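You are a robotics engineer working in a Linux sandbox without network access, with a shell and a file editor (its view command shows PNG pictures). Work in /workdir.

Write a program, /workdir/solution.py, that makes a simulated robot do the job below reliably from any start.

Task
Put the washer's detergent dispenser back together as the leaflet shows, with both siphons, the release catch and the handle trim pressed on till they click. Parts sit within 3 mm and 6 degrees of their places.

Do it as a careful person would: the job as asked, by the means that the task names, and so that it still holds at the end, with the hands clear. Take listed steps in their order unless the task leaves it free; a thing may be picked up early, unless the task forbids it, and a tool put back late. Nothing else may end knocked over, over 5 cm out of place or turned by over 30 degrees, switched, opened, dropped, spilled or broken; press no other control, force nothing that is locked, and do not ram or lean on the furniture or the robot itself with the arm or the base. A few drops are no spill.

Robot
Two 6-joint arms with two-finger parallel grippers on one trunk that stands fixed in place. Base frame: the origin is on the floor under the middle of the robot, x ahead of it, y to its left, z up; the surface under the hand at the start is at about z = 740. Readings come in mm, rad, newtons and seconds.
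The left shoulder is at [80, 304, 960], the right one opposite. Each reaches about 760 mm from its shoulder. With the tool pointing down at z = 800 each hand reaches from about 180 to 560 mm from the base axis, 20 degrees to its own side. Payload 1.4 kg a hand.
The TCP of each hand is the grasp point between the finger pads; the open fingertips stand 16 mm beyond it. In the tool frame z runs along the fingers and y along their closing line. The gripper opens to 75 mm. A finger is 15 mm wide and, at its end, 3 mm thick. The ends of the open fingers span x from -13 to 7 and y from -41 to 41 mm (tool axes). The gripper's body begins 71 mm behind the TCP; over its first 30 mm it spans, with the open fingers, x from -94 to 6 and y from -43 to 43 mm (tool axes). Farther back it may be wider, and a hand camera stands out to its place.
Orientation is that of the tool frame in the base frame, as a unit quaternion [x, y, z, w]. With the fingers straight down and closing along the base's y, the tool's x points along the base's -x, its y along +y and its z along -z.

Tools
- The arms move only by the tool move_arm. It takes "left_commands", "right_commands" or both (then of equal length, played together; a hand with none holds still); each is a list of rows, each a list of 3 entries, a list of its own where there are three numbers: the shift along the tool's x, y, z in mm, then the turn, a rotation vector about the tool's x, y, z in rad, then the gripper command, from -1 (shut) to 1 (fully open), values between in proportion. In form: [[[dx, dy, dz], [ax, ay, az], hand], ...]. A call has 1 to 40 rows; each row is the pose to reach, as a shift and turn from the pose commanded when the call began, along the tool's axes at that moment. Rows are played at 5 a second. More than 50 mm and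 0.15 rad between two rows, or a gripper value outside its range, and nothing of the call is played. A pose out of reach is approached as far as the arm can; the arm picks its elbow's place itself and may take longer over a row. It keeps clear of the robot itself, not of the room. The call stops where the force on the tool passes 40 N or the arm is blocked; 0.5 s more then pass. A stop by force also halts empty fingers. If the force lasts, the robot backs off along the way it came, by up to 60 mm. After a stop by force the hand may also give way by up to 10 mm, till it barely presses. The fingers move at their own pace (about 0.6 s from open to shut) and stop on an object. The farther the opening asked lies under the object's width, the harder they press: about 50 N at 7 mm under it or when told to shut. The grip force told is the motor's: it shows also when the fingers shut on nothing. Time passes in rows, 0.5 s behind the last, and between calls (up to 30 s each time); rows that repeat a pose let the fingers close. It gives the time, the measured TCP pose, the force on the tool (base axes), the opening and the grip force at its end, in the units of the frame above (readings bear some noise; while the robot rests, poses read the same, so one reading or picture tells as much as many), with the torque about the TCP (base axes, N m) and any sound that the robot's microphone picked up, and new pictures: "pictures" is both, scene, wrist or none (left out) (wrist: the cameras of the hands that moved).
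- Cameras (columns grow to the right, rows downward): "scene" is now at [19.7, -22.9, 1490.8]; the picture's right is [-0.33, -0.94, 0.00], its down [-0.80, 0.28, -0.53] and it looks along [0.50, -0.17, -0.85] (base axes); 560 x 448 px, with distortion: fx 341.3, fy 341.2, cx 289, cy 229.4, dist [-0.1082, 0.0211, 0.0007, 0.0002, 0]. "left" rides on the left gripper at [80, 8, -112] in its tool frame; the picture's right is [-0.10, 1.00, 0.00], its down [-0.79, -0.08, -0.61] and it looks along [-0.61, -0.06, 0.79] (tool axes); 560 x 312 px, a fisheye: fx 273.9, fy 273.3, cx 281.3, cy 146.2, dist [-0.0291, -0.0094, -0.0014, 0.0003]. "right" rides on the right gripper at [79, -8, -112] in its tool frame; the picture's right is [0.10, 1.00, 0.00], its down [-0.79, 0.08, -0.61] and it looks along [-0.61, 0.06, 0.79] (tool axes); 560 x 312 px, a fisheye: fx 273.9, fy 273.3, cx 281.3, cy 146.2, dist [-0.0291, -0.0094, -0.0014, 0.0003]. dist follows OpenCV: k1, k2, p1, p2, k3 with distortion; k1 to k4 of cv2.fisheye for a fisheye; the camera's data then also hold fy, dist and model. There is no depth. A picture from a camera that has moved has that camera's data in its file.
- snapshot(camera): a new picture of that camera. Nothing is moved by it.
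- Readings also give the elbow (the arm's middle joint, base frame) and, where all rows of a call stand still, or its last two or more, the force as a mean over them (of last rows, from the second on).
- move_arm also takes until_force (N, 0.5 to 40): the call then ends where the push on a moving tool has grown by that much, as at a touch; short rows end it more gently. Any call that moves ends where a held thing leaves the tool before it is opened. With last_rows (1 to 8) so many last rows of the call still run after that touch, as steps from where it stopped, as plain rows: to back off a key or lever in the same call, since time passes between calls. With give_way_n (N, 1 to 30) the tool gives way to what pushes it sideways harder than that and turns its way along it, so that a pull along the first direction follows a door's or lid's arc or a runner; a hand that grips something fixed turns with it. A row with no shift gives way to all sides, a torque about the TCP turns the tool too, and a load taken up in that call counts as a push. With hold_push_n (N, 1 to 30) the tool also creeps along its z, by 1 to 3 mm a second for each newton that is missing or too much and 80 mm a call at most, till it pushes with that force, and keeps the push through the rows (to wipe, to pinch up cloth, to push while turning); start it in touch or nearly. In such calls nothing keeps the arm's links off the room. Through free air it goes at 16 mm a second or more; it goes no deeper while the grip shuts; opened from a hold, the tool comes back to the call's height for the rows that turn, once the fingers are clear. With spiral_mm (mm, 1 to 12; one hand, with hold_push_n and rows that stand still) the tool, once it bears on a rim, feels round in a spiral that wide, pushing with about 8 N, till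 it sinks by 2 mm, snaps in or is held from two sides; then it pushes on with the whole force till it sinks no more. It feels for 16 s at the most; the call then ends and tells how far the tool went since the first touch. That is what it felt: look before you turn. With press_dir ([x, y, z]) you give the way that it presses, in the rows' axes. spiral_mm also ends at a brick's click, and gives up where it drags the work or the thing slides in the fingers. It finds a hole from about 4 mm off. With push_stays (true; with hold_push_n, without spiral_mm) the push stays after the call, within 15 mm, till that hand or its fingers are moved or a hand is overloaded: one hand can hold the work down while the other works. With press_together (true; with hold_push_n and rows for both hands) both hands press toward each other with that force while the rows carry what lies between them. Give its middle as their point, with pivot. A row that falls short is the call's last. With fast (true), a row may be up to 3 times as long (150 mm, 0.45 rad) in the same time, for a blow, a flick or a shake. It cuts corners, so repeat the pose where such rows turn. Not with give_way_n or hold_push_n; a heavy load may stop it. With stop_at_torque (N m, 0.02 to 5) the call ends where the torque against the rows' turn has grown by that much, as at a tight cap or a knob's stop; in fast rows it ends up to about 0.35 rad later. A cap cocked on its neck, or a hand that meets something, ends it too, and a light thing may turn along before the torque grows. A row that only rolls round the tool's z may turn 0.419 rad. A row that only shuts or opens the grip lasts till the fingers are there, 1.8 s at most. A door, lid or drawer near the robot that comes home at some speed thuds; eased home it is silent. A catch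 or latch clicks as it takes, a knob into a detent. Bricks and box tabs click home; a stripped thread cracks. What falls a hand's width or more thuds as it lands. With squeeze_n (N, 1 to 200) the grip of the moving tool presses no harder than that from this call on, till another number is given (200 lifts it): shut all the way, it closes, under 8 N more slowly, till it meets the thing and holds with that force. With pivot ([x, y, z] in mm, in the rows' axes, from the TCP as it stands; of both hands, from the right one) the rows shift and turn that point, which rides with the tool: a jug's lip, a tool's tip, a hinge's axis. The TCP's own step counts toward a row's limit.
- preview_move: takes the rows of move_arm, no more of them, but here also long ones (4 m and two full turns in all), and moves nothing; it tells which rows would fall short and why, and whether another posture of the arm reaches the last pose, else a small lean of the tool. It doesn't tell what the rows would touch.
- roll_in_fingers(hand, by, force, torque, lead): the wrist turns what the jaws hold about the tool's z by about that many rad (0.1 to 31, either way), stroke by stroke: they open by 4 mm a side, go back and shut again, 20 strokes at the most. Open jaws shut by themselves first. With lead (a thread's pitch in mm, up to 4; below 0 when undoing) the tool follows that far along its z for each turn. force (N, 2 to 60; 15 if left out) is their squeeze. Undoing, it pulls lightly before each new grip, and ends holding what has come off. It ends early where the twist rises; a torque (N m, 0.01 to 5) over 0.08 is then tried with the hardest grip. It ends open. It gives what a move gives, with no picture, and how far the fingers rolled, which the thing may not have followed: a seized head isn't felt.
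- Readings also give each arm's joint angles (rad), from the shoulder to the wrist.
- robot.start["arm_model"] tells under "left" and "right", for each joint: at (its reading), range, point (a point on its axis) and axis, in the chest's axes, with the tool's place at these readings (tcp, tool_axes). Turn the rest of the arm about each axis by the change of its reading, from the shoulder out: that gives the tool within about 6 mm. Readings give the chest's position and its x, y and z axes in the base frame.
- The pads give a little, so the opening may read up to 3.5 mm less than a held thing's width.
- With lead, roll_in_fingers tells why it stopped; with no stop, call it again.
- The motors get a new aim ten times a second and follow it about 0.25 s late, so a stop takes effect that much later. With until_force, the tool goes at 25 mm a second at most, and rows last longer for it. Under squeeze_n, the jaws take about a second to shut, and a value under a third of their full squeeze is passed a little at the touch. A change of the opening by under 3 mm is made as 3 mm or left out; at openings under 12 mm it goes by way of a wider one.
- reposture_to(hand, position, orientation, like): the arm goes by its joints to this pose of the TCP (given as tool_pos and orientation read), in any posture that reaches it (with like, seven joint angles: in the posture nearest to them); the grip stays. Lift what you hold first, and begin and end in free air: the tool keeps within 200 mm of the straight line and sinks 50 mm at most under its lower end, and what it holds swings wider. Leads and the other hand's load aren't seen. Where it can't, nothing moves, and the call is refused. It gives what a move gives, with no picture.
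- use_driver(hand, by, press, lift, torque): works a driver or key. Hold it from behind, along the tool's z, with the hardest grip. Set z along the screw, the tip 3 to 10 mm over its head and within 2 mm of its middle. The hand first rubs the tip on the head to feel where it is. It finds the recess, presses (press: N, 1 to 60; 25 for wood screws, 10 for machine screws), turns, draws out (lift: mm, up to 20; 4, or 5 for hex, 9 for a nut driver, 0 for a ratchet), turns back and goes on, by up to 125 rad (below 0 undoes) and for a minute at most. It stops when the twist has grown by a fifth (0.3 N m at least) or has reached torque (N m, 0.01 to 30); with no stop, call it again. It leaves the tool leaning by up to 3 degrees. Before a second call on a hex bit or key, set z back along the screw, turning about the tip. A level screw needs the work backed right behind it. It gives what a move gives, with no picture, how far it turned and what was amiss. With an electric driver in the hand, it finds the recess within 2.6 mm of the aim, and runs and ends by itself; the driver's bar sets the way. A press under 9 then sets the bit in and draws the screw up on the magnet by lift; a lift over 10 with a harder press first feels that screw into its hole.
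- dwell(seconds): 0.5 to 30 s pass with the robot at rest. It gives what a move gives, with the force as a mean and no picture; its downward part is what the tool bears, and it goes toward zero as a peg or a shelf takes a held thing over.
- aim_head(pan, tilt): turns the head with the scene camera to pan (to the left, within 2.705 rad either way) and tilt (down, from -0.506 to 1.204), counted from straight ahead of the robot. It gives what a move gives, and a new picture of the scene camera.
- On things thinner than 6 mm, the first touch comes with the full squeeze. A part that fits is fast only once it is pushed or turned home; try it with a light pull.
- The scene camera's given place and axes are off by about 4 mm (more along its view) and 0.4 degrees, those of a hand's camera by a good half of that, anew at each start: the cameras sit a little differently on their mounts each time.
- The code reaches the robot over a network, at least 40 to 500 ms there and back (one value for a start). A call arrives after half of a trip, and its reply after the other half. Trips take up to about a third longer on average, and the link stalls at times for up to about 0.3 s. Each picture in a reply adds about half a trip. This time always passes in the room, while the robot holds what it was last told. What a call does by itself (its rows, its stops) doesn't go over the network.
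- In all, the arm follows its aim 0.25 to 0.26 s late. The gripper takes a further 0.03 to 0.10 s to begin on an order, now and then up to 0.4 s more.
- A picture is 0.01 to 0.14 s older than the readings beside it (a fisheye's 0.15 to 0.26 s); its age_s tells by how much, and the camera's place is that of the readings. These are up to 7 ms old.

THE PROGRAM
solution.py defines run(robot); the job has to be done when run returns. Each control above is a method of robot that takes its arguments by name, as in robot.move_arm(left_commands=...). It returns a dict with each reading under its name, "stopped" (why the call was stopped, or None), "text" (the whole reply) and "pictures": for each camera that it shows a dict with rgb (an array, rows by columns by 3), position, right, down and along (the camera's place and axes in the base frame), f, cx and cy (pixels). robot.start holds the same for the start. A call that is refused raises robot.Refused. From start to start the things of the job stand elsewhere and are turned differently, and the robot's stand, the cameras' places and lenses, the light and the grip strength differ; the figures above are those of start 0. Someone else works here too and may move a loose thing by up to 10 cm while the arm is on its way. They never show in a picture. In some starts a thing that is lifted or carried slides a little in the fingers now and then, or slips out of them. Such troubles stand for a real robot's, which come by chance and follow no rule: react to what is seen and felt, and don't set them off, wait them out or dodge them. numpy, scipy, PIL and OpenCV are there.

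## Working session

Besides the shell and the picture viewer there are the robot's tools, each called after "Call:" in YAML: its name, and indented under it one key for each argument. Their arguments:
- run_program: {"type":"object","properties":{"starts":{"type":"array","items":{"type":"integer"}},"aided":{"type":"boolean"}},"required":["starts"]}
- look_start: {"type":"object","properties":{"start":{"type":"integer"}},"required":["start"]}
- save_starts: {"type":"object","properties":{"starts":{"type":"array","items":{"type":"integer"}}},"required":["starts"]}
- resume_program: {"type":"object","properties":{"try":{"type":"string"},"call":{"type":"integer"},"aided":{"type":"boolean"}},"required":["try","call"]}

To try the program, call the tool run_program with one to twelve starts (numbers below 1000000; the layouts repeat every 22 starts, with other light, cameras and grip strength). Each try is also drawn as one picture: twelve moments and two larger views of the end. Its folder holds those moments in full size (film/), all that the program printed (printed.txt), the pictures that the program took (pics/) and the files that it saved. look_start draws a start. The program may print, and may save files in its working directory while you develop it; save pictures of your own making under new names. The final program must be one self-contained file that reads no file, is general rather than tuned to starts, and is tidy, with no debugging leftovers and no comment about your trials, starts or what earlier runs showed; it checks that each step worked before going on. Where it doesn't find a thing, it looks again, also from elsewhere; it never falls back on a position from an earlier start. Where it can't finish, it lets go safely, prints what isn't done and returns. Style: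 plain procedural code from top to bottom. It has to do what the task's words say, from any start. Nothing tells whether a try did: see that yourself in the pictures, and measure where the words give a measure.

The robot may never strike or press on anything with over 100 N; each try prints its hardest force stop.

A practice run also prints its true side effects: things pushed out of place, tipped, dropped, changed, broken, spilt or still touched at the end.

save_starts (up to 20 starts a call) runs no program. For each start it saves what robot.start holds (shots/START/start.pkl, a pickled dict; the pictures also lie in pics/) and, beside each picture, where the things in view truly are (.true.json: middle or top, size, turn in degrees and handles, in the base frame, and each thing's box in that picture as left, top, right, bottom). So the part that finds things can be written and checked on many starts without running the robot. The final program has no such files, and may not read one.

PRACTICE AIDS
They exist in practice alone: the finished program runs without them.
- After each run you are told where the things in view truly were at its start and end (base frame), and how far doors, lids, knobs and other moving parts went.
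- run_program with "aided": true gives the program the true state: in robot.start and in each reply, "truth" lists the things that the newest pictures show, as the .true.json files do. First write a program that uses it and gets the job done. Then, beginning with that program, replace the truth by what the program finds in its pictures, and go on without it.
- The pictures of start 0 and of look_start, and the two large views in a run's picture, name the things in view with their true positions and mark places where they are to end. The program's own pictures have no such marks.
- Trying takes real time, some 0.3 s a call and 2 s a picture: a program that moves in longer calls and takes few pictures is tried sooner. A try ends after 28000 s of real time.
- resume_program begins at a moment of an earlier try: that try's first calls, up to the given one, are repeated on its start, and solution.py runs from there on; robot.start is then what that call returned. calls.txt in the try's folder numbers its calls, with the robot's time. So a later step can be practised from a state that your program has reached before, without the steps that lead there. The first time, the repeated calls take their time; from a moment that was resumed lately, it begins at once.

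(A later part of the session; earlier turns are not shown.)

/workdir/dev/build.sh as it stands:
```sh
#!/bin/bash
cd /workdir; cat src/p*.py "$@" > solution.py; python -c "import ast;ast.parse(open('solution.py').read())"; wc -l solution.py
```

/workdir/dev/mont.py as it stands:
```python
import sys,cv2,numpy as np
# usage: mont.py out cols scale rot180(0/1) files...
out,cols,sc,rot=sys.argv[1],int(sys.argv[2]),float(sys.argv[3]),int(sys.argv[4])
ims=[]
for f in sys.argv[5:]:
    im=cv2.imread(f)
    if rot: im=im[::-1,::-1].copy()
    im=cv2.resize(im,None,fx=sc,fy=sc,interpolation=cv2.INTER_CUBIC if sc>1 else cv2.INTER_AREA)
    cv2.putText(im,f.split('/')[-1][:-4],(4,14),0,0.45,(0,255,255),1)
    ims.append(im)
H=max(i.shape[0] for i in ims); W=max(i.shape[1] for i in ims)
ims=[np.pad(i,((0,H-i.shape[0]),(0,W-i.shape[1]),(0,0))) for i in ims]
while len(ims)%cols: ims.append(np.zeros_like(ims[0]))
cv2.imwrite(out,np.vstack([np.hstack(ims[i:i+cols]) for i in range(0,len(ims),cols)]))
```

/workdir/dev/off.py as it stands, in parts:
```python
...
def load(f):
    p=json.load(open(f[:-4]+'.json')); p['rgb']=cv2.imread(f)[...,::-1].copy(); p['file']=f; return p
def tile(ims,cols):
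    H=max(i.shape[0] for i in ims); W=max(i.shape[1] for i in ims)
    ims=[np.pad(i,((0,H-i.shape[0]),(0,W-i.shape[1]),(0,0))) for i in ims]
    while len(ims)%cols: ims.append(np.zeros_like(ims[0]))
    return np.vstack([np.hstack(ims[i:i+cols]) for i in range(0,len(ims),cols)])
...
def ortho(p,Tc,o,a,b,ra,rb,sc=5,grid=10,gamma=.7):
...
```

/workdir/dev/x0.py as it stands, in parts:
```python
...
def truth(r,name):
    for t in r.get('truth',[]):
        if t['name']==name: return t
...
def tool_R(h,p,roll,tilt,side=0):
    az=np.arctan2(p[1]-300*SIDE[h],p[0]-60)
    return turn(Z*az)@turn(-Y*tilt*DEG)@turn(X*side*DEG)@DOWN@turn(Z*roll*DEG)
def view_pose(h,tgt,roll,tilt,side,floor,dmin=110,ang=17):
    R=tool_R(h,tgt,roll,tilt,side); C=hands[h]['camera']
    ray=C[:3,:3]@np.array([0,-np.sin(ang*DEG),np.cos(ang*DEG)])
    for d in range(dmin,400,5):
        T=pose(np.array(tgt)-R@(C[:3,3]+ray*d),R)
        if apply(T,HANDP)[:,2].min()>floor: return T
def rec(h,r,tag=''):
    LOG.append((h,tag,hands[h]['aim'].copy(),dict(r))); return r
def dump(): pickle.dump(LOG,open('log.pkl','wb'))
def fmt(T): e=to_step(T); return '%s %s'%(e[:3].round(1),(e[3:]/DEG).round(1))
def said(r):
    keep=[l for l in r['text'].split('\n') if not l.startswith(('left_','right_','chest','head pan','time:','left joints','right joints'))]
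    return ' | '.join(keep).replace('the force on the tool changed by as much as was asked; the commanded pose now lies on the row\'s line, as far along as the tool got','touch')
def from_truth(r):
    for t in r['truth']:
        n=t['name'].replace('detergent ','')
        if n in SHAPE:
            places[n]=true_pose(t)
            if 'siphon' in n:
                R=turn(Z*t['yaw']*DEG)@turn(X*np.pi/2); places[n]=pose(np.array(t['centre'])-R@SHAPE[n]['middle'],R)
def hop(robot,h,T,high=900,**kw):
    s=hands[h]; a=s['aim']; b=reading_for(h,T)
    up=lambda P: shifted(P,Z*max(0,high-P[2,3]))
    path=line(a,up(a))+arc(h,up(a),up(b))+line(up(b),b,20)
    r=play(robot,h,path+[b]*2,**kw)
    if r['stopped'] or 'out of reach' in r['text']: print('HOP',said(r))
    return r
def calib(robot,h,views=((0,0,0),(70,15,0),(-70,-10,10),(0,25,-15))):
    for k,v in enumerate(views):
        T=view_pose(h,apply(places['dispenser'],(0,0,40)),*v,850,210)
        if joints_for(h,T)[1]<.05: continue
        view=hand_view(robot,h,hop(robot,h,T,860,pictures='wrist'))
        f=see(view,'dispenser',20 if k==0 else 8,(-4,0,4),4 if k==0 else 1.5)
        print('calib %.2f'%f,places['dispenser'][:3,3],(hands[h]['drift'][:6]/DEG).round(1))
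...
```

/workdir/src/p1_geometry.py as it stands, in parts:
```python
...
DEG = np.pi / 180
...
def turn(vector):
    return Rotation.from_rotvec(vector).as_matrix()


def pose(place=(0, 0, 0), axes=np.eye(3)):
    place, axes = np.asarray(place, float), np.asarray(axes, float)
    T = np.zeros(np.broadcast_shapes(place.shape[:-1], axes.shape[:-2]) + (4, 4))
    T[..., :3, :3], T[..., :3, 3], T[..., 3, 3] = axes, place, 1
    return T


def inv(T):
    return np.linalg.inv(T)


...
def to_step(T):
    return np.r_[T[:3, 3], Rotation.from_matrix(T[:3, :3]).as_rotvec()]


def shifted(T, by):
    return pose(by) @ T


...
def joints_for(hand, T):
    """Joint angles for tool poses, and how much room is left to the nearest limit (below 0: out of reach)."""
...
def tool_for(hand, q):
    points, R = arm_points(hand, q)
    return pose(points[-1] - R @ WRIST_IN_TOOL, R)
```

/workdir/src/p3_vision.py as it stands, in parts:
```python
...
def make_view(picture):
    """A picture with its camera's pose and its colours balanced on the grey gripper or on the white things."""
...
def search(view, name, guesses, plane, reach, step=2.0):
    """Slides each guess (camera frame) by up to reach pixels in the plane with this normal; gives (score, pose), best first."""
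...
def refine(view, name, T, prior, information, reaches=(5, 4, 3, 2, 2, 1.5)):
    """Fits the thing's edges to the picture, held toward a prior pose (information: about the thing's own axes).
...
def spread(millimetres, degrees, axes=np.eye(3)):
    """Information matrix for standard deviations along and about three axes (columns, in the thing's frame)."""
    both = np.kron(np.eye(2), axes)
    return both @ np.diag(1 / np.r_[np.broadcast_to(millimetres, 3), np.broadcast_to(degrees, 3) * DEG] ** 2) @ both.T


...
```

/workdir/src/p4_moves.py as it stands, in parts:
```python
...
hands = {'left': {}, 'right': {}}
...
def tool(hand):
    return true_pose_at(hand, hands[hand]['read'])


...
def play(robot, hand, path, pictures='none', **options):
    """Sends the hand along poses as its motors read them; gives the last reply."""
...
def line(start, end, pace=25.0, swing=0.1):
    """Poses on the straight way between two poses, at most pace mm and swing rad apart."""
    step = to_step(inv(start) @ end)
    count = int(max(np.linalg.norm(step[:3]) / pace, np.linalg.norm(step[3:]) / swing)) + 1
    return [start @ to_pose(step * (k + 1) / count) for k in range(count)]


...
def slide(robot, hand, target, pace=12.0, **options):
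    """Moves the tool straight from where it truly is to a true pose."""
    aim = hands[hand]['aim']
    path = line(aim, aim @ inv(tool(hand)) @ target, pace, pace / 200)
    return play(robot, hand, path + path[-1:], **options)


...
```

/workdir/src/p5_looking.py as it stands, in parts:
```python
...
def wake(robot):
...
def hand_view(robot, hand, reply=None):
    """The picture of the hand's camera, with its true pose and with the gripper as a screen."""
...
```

Call:
run_program:
  starts: [2]
  aided: true

```text
start 2: the program ran to its end; ended at 70 s after 23 calls; force stops 0; side effects: none; picture: runs/014_start2/film.png
truly, at the start (base frame, mm): detergent dispenser middle [430.0, -264.0, 767.0], turned -92.0 degrees; gel flap middle [455.0, 29.0, 779.0], turned -84.0 degrees; bleach baffle middle [466.0, -71.0, 779.0], turned -84.0 degrees; softener cover middle [380.0, -391.0, 753.0], turned 95.0 degrees; front panel middle [656.0, 53.0, 776.0], turned -70.0 degrees; blue siphon middle [375.0, -112.0, 749.0], turned 23.0 degrees; green siphon middle [610.0, -553.0, 749.0], turned -177.0 degrees; release catch middle [429.0, -456.0, 751.0], turned -166.0 degrees; handle trim middle [381.0, -530.0, 747.0], turned 93.0 degrees; drying mat middle [574.0, -283.0, 741.0], turned -93.0 degrees
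truly, at the end (base frame, mm): detergent dispenser middle [296.0, -239.0, 765.0], turned -40.0 degrees; gel flap middle [415.0, 29.0, 779.0], turned -88.0 degrees; bleach baffle middle [415.0, -69.0, 779.0], turned -88.0 degrees; softener cover middle [380.0, -391.0, 753.0], turned 95.0 degrees; front panel middle [656.0, 53.0, 776.0], turned -70.0 degrees; blue siphon middle [375.0, -112.0, 749.0], turned 23.0 degrees; green siphon middle [610.0, -553.0, 749.0], turned -177.0 degrees; release catch middle [429.0, -456.0, 751.0], turned -166.0 degrees; handle trim middle [381.0, -530.0, 747.0], turned 93.0 degrees; slotted rest middle [456.0, -19.0, 750.0], turned -88.0 degrees; drying mat middle [574.0, -283.0, 741.0], turned -93.0 degrees
calib 0.97 [ 429.7 -263.   742.3] [-0.   1.5  1.5  1.5 -0.3  0. ]
calib 0.99 [ 429.4 -264.5  742.2] [-0.2  0.6  2.   2.1 -0.1 -0.9]
calib 0.99 [ 428.4 -263.2  741.9] [-0.1  0.6  2.   2.  -0.2 -1.3]
calib 0.96 [ 430.3 -264.7  741.9] [-0.3  0.4  1.8  2.  -0.4 -1.2]
fit 0.922049
fit 0.91322625
fit 0.8915227
closed 6.0 59.6 [1.7, 0.0, -0.5]
lifted 0.95 [2.4 0.4 0.3] [ 0.   0.2 -0.6] [ 5.  -1.3  7.8] [ 0.4  1.1 -0.1] [-0.7, -1.1, -2.4]  {'name': 'detergent dispenser', 'centre': [423.0, -267.0, 800.0], 'size': [156.0, 190.0, 50.0], 'yaw': -93.0, 'tilt': 1, 'foot_top_z': [773.0, 826.0]}
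lifted 0.95 [2.5 0.4 0.3] [ 0.   0.2 -0.7] [ 4.8 -0.5  8.1] [ 0.3  1.1 -0. ] [1.0, -0.1, -2.8]  {'name': 'detergent dispenser', 'centre': [429.0, -266.0, 807.0], 'size': [156.0, 190.0, 50.0], 'yaw': -93.0, 'tilt': 1, 'foot_top_z': [779.0, 834.0]}
carried 0.96 [2.5 0.5 0.3] [ 0.   0.2 -0.8] [2.1, 0.8, -2.2]  {'name': 'detergent dispenser', 'centre': [292.0, -243.0, 806.0], 'size': [156.0, 190.0, 50.0], 'yaw': -41.0, 'tilt': 1, 'foot_top_z': [780.0, 833.0]}
stopped in row 18 (right hand): touch [ 265.6 -252.5  783.9]
drag  [4.2, 0.2, 0.4] {'name': 'slotted rest', 'centre': [460.0, -18.0, 750.0], 'size': [200.0, 130.0, 20.0], 'yaw': -86.0, 'tilt': 0, 'foot_top_z': [740.0, 760.0]}
```

```bash
cd /workdir
cat > dev/x4.py <<'EOF'
def run(robot):
    wake(robot); from_truth(robot.start); h='right'; s=hands[h]
    calib(robot,h,((0,0,0),(70,15,0)))
    for p,roll in (((500,-430,741),0),((290,-470,741),80)):
        T=pose(np.array(p)+Z*16,tool_R(h,p,roll,0)); s['opening']=0
        hop(robot,h,shifted(T,Z*15))
        r=slide(robot,h,shifted(T,-Z*30),3,until_force=5); rec(h,r); print(said(r),tool(h)[:3,3]); T0=s['read']
        for k in range(6):
            r=play(robot,h,line(s['aim'],shifted(s['aim'],-Z*12),4)+[shifted(s['aim'],-Z*12)]*2); rec(h,r)
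            print(fmt(inv(T0)@s['aim']),fmt(inv(T0)@s['read']),r[h+'_force'],r[h+'_ft_torque'],said(r))
            if r['stopped']: break
        r=play(robot,h,line(s['aim'],shifted(T0,Z*10),6)+[shifted(T0,Z*10)]*2)
        r=slide(robot,h,shifted(T,-Z*30),3,until_force=5); T0=s['read']
        r=play(robot,h,[s['aim']]*25,hold_push_n=28); print('hold',fmt(inv(T0)@s['read']),r[h+'_force'],said(r))
        r=play(robot,h,[s['aim']]*5); print('after',fmt(inv(T0)@s['read']),r[h+'_force'],said(r))
        r=play(robot,h,line(s['aim'],shifted(s['aim'],Z*50))+[shifted(s['aim'],Z*50)]*3); print('up',fmt(inv(s['aim'])@s['read']))
    dump()
EOF
dev/build.sh dev/x0.py dev/x4.py
```

```text
754 solution.py
```

Call:
run_program:
  starts: [2]
  aided: true

```text
start 2: the program ran to its end; ended at 68 s after 26 calls; force stops 2, the hardest at 50 N; side effects: none; picture: runs/015_start2/film.png
truly, at the start (base frame, mm): detergent dispenser middle [430.0, -264.0, 767.0], turned -92.0 degrees; gel flap middle [455.0, 29.0, 779.0], turned -84.0 degrees; bleach baffle middle [466.0, -71.0, 779.0], turned -84.0 degrees; softener cover middle [380.0, -391.0, 753.0], turned 95.0 degrees; front panel middle [656.0, 53.0, 776.0], turned -70.0 degrees; blue siphon middle [375.0, -112.0, 749.0], turned 23.0 degrees; green siphon middle [610.0, -553.0, 749.0], turned -177.0 degrees; release catch middle [429.0, -456.0, 751.0], turned -166.0 degrees; handle trim middle [381.0, -530.0, 747.0], turned 93.0 degrees; drying mat middle [574.0, -283.0, 741.0], turned -93.0 degrees
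truly, at the end (base frame, mm): detergent dispenser middle [430.0, -264.0, 767.0], turned -92.0 degrees; gel flap middle [455.0, 29.0, 779.0], turned -84.0 degrees; bleach baffle middle [466.0, -71.0, 779.0], turned -84.0 degrees; softener cover middle [380.0, -391.0, 753.0], turned 95.0 degrees; front panel middle [656.0, 53.0, 776.0], turned -70.0 degrees; blue siphon middle [375.0, -112.0, 749.0], turned 23.0 degrees; green siphon middle [610.0, -553.0, 749.0], turned -177.0 degrees; release catch middle [429.0, -456.0, 751.0], turned -166.0 degrees; handle trim middle [381.0, -530.0, 747.0], turned 93.0 degrees; drying mat middle [574.0, -283.0, 741.0], turned -93.0 degrees
calib 0.97 [ 429.7 -263.   742.3] [-0.   1.5  1.5  1.5 -0.3  0. ]
calib 0.98 [ 429.4 -264.7  742.2] [-0.2  0.6  2.   2.1 -0.1 -0.9]
stopped in row 3 (right hand): touch [ 500.4 -429.   769.3]
[ 1.  -1.2 11.8] [ 0.3  0.2 -0.2] [-0.7 -0.5  7.2] [-0.  -0.2 -0.1] [-0.4, -0.1, 0.9] [0.0, 0.05, 0.01] 
[ 2.  -1.2 23.8] [ 0.3  0.2 -0.2] [-0.6 -0.7 14.2] [-0.  -0.2 -0.1] [1.0, -0.3, 2.6] [0.03, 0.01, -0.03] 
[ 3.  -1.2 35.7] [ 0.3  0.2 -0.2] [-0.7 -1.  15.2] [-0.  -0.2 -0.1] [-1.5, 0.2, 6.5] [0.03, 0.05, 0.0] 
[ 4.1 -1.2 47.7] [ 0.3  0.2 -0.2] [-0.4 -1.1 16.3] [-0.  -0.2 -0.1] [-1.8, 0.6, 9.8] [0.0, 0.08, -0.05] 
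[ 5.1 -1.3 59.6] [ 0.3  0.2 -0.2] [-0.4 -1.  17.6] [-0.  -0.2 -0.1] [-4.3, 1.4, 14.5] [0.0, 0.11, -0.04] 
[ 6.1 -1.3 71.6] [ 0.3  0.2 -0.2] [-0.9 -0.6 18.4] [ 0.   0.1 -0.1] [-2.9, 1.4, 17.7] [0.08, 0.2, -0.01] 
hold [-4.1 -0.3 22.9] [-0.   0.7  0. ] [-5.8, 1.6, 18.6] 
after [-4.1 -0.3 22.9] [-0.   0.7  0. ] [-5.6, 1.6, 18.6] 
up [ 2.1 -0.  68.4] [-0.1  1.2 -0.1]
HOP stops so far: 1, the hardest at 50 N | stopped in row 34 (right hand): the force on the tool passed its limit at 50 N (the readings are from after the stop); the commanded pose is now the measured one
stops so far: 1, the hardest at 50 N | stopped in row 2 (right hand): touch [ 300.  -475.7  760.3]
[ 1.8 -6.7 10.9] [ 1.2  0.3 -0.1] [-0.2  0.1  1.3] [-0.2  0.   0. ] [-3.4, 1.5, 10.4] [-0.1, 0.1, -0.04] stops so far: 1, the hardest at 50 N
[ 2.  -7.8 22.9] [ 1.2  0.3 -0.1] [-0.4 -0.   2.7] [-0.1  0.5 -0. ] [-5.6, 2.2, 21.3] [-0.09, 0.24, -0.02] stops so far: 1, the hardest at 50 N
[ 2.1 -8.8 34.8] [ 1.2  0.3 -0.1] [-0.2 -0.8  4.3] [0.4 0.8 0. ] [-8.5, 2.6, 30.9] [-0.12, 0.34, -0.03] stops so far: 1, the hardest at 50 N
[ 1.  -3.3 -0.6] [1.3 2.7 0. ] [ 1.  -3.3 -0.6] [1.3 2.7 0. ] [0.9, -1.2, 1.3] [0.03, 0.06, 0.0] stops so far: 2, the hardest at 50 N | stopped in row 4 (right hand): the force on the tool passed its limit at 42 N (the readings are from after the stop); the commanded pose is now the measured one
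hold [-0.5  0.2  3.4] [ 0.9  1.1 -0.3] [-8.4, 2.2, 29.0] stops so far: 2, the hardest at 50 N
after [-0.5  0.2  3.4] [ 0.9  1.1 -0.3] [-7.5, 1.9, 28.7] stops so far: 2, the hardest at 50 N
up [ 0.6  2.5 36.2] [-0.6 -0.2 -0.3]
```

```bash
cd /workdir
cat > tmp/g7.py <<'EOF'
exec(open('/workdir/dev/off.py').read())
log=pickle.load(open('runs/015_start2/log.pkl','rb'))
def jac(h,q):
    T0=tool_for(h,q); J=[]
    for d in np.eye(6)*1e-5:
        T=tool_for(h,q+d); J.append(np.r_[(T-T0)[:3,3]/1000,Rotation.from_matrix(T[:3,:3]@T0[:3,:3].T).as_rotvec()]/1e-5)
    return np.array(J).T
for h,tag,aim,r in log:
    read=pose(r[h+'_tool_pos'],Rotation.from_quat(r[h+'_orientation']).as_matrix())
    q=joints_for(h,read)[0]; dq=joints_for(h,aim)[0]-q
    tau=-jac(h,q).T@np.r_[r[h+'_force'],r[h+'_ft_torque']]
    print('dq',dq/DEG,'tau',tau,'K',(tau/dq).round(0)[1:4])
EOF
python tmp/g7.py
```

```text
dq [-0.03  0.16 -0.33  0.32  0.26 -0.18] tau [ 0.01  0.29  0.32  0.15 -0.    0.01] K [106. -56.  27.]
dq [ 0.03  0.56  0.09 -0.27  0.3  -0.01] tau [ 0.09  0.28  0.03 -0.15 -0.05  0.02] K [29. 19. 33.]
dq [ 0.06  0.97  0.49 -1.08  0.3   0.02] tau [ 0.03  1.35  0.88  0.18  0.03 -0.03] K [ 79. 103.  -9.]
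dq [ 0.09  2.14  0.86 -2.62  0.31  0.05] tau [ 0.12  2.52  0.83 -0.57 -0.03  0.01] K [67. 55. 12.]
dq [ 0.09  3.48  0.87 -3.97  0.31  0.05] tau [ 0.03  3.87  1.37 -0.76 -0.02 -0.05] K [64. 90. 11.]
dq [ 0.09  4.8   0.86 -5.29  0.31  0.05] tau [ 0.01  5.38  1.46 -1.53 -0.02 -0.04] K [64. 97. 17.]
dq [ 0.03  5.72  1.74 -7.42  0.25 -0.01] tau [-0.21  6.97  2.46 -1.41  0.1  -0.03] K [70. 81. 11.]
dq [-0.01 -0.21  0.12  1.36  0.15 -0.11] tau [-0.07 -0.09 -0.18 -0.13  0.03  0.05] K [ 24. -87.  -5.]
dq [ 0.07  1.83  0.38 -0.81  0.25 -0.04] tau [ 0.35  2.29  0.23 -0.75  0.08  0.09] K [72. 34. 53.]
dq [ 0.31  3.73  0.79 -3.28  0.65  0.25] tau [ 0.6   4.88  1.   -1.28  0.3   0.18] K [75. 73. 22.]
dq [ 0.38  5.5   1.39 -6.34  0.77  0.27] tau [ 1.09  7.08  1.43 -1.9   0.35  0.26] K [74. 59. 17.]
dq [0. 0. 0. 0. 0. 0.] tau [ 0.11  0.6   0.79  0.29  0.02 -0.07] K [inf inf inf]/workdir/tmp/g7.py:12: RuntimeWarning: divide by zero encountered in divide
  print('dq',dq/DEG,'tau',tau,'K',(tau/dq).round(0)[1:4])
```

```bash
cd /workdir && cat > dev/x5.py <<'EOF'
def run(robot):
    wake(robot); from_truth(robot.start); h='left'; s=hands[h]
    calib(robot,h)
    shots=[]
    def shot(h,T,high=880):
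        if T is None or joints_for(h,T)[1]<.05: print('skip'); return
        r=hop(robot,h,T,high,pictures='wrist'); v=hand_view(robot,h,r); shots.append({k:v[k] for k in('rgb','pose','f','fy','cx','cy','dist','model','position','right','down','along')}|{'truth':r['truth']})
    for v in ((0,-10,0),(0,20,0),(90,0,0),(-90,0,0),(0,50,0)): shot(h,view_pose(h,(433,489,750),*v,830,170))
    for p in ((389,535,785),(398,435,785)):
        for v in ((0,55,0),(0,-10,0),(90,0,0)): shot(h,view_pose(h,p,*v,822,120))
    for v in ((0,60,0),(0,70,25)): shot(h,view_pose(h,(760,250,850),*v,900,300),950)
    pickle.dump(shots,open('shots.pkl','wb'))
    r=robot.aim_head(pan=.3,tilt=.8); pickle.dump(dict(r),open('head.pkl','wb')); print(truth(r,'leaflet'))
EOF
dev/build.sh dev/x0.py dev/x5.py
```

```text
750 solution.py
```

Call:
run_program:
  starts: [12]
  aided: true

```text
start 12: the program ran to its end; ended at 68 s after 14 calls; force stops 0; side effects: none; picture: runs/016_start12/film.png
truly, at the start (base frame, mm): detergent dispenser middle [303.0, 277.0, 765.0], turned -93.0 degrees; gel flap middle [389.0, 535.0, 779.0], turned -85.0 degrees; bleach baffle middle [398.0, 435.0, 779.0], turned -85.0 degrees; softener cover middle [355.0, 57.0, 753.0], turned -82.0 degrees; front panel middle [640.0, 479.0, 776.0], turned 92.0 degrees; blue siphon middle [523.0, -9.0, 749.0], turned 84.0 degrees; green siphon middle [504.0, 90.0, 749.0], turned -23.0 degrees; release catch middle [314.0, 156.0, 751.0], turned 56.0 degrees; handle trim middle [606.0, -16.0, 747.0], turned -144.0 degrees; slotted rest middle [433.0, 489.0, 750.0], turned -85.0 degrees; drying mat middle [520.0, 250.0, 741.0], turned -90.0 degrees
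truly, at the end (base frame, mm): detergent dispenser middle [303.0, 277.0, 765.0], turned -93.0 degrees; gel flap middle [389.0, 535.0, 779.0], turned -85.0 degrees; bleach baffle middle [398.0, 435.0, 779.0], turned -85.0 degrees; softener cover middle [355.0, 57.0, 753.0], turned -82.0 degrees; front panel middle [640.0, 479.0, 776.0], turned 92.0 degrees; blue siphon middle [523.0, -9.0, 749.0], turned 84.0 degrees; green siphon middle [504.0, 90.0, 749.0], turned -23.0 degrees; release catch middle [314.0, 156.0, 751.0], turned 56.0 degrees; handle trim middle [606.0, -16.0, 747.0], turned -144.0 degrees; slotted rest middle [433.0, 489.0, 750.0], turned -85.0 degrees; drying mat middle [520.0, 250.0, 741.0], turned -90.0 degrees; leaflet middle [809.0, 367.0, 873.0], turned -93.0 degrees
calib 0.98 [302.  275.3 741.4] [-0.   0.7  0.5  0.5  1.2 -0. ]
calib 0.95 [303.3 274.1 741.7] [-0.   0.3  0.7  0.7  0.9  1. ]
calib 0.98 [301.3 276.7 740.8] [-0.1  0.2  0.7  0.7  1.1  1.7]
HOP left hand out of reach, approached as far as the arm can: row 19 (row 19: the arm would meet the robot's body; short by 4.0 mm and 0.105 rad)
calib 0.85 [303.1 276.3 741.6] [-0.2  0.3  0.7  0.9  1.5  2.1]
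skip
HOP left hand out of reach, approached as far as the arm can: row 28 (row 28: the arm would meet the robot's body; short by 18.0 mm and 0.0 rad)
HOP left hand out of reach, approached as far as the arm can: row 5 (row 5: the arm would meet the robot's body; short by 12.0 mm and 0.0 rad)
skip
skip
skip
skip
{'name': 'leaflet', 'centre': [809.0, 367.0, 873.0], 'size': [420.0, 193.0, 265.0], 'yaw': -93.0, 'tilt': 0, 'foot_top_z': [740.0, 1005.0]}
```

```bash
cd /workdir && python dev/mont.py tmp/a.png 3 1.05 1 $(ls runs/016_start12/pics/*left.png | tail -13) && python - <<'EOF'
import cv2,glob,numpy as np
a=cv2.imread('/workdir/tmp/a.png'); b=cv2.imread(sorted(glob.glob('/workdir/runs/016_start12/pics/*scene.png'))[-1])[60:60+164,100:100+294]
b=cv2.resize(b,None,fx=2,fy=2,interpolation=cv2.INTER_CUBIC); a[-328:,-588:]=b; cv2.imwrite('/workdir/tmp/a.png',a)
EOF
```

```text
(no output)
```

View /workdir/tmp/a.png

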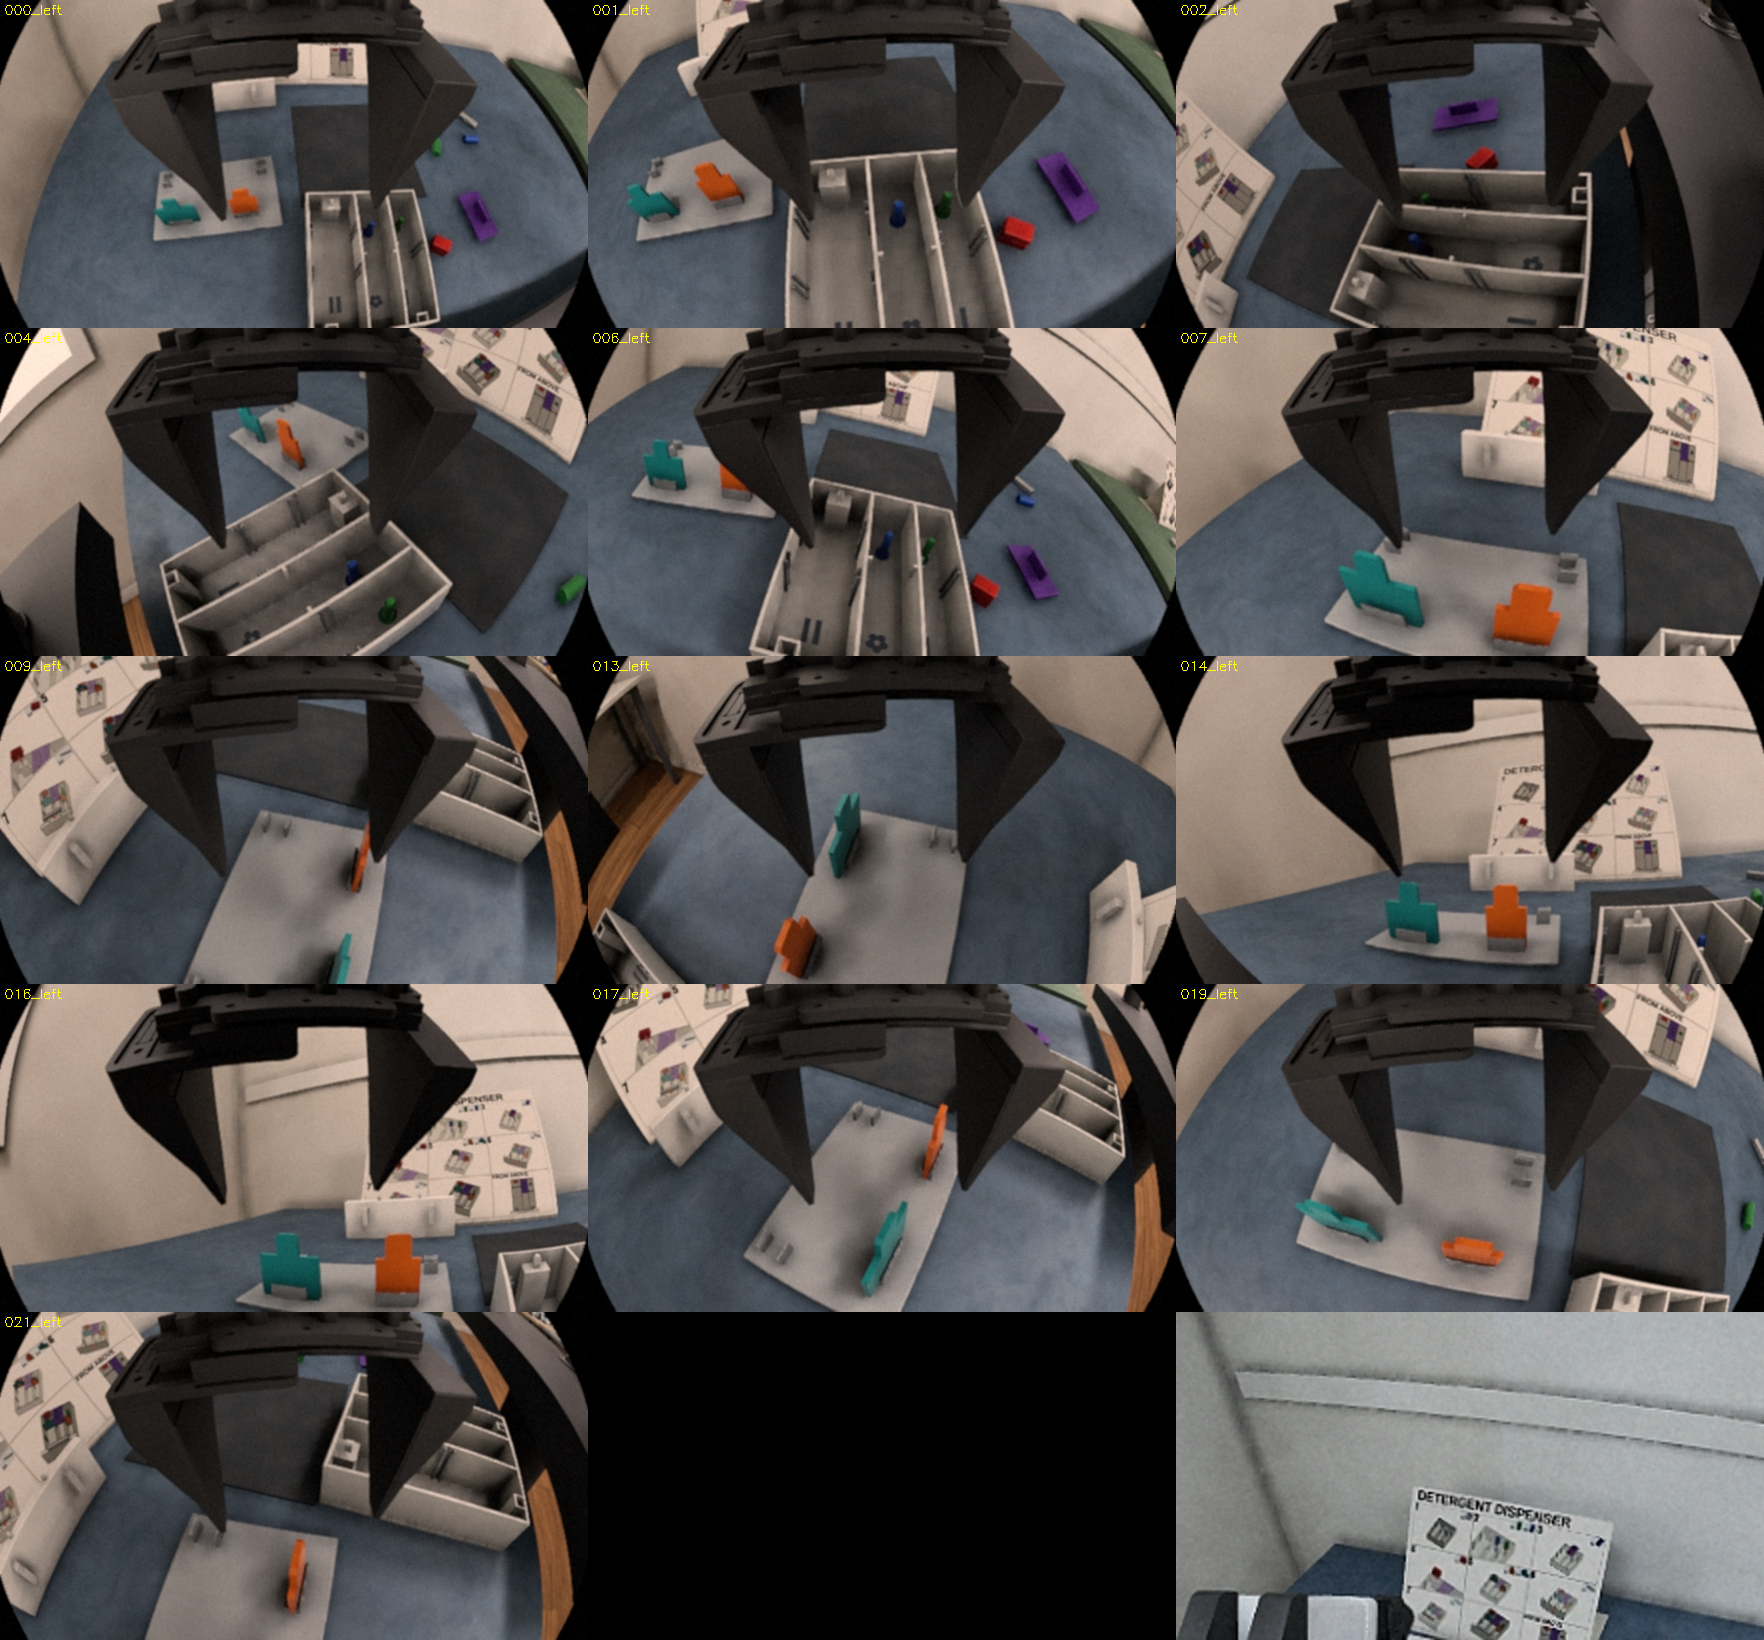

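```bash
cd /workdir && cat > tmp/g8.py <<'EOF'
exec(open('/workdir/dev/off.py').read())
S=pickle.load(open('runs/016_start12/shots.pkl','rb')); print(len(S))
T={t['name']:t for s in S for t in s['truth']}
def P(n,z0):
    t=T[n]; return pose((*t['centre'][:2],z0),turn(Z*t['yaw']*DEG))
ims=[]
for i in (3,4):
    for n,w in(('gel flap',36),('bleach baffle',26)):
        v=make_view(S[i]); v['pose']=S[i]['pose']; G=inv(v['pose'])@P(n,746)
        G,f,_=refine(v,n,search(v,n,[G],inv(v['pose'])[:3,2],10,1)[0][1],G,spread((4,1.5,4),(1,1,1))); print(n,f,to_step(inv(P(n,746))@v['pose']@G))
        ims.append(ortho(S[i],G,(0,-2,0),X,Z,(-w,w),(-8,72),7,5))
top=tile([np.hstack(ims)],1)
v=S[0]; R=P('slotted rest',740)
b=[ortho(S[i],inv(S[i]['pose'])@R,(0,0,20),X,Y,(-110,110),(-75,75),4,10) for i in (0,7)]
cv2.imwrite('tmp/a.png',tile([top,np.hstack(b)],1))
EOF
python tmp/g8.py
```

```text
8
gel flap 0.71592164 [-1.91  0.23  3.64 -0.    0.01  0.  ]
bleach baffle 0.6062656 [-1.85  0.71  1.96 -0.    0.01 -0.  ]
gel flap 0.65973485 [-3.68 -0.14  2.9  -0.    0.    0.01]
bleach baffle 0.56164384 [-3.07  0.09  1.88  0.    0.    0.  ]
```

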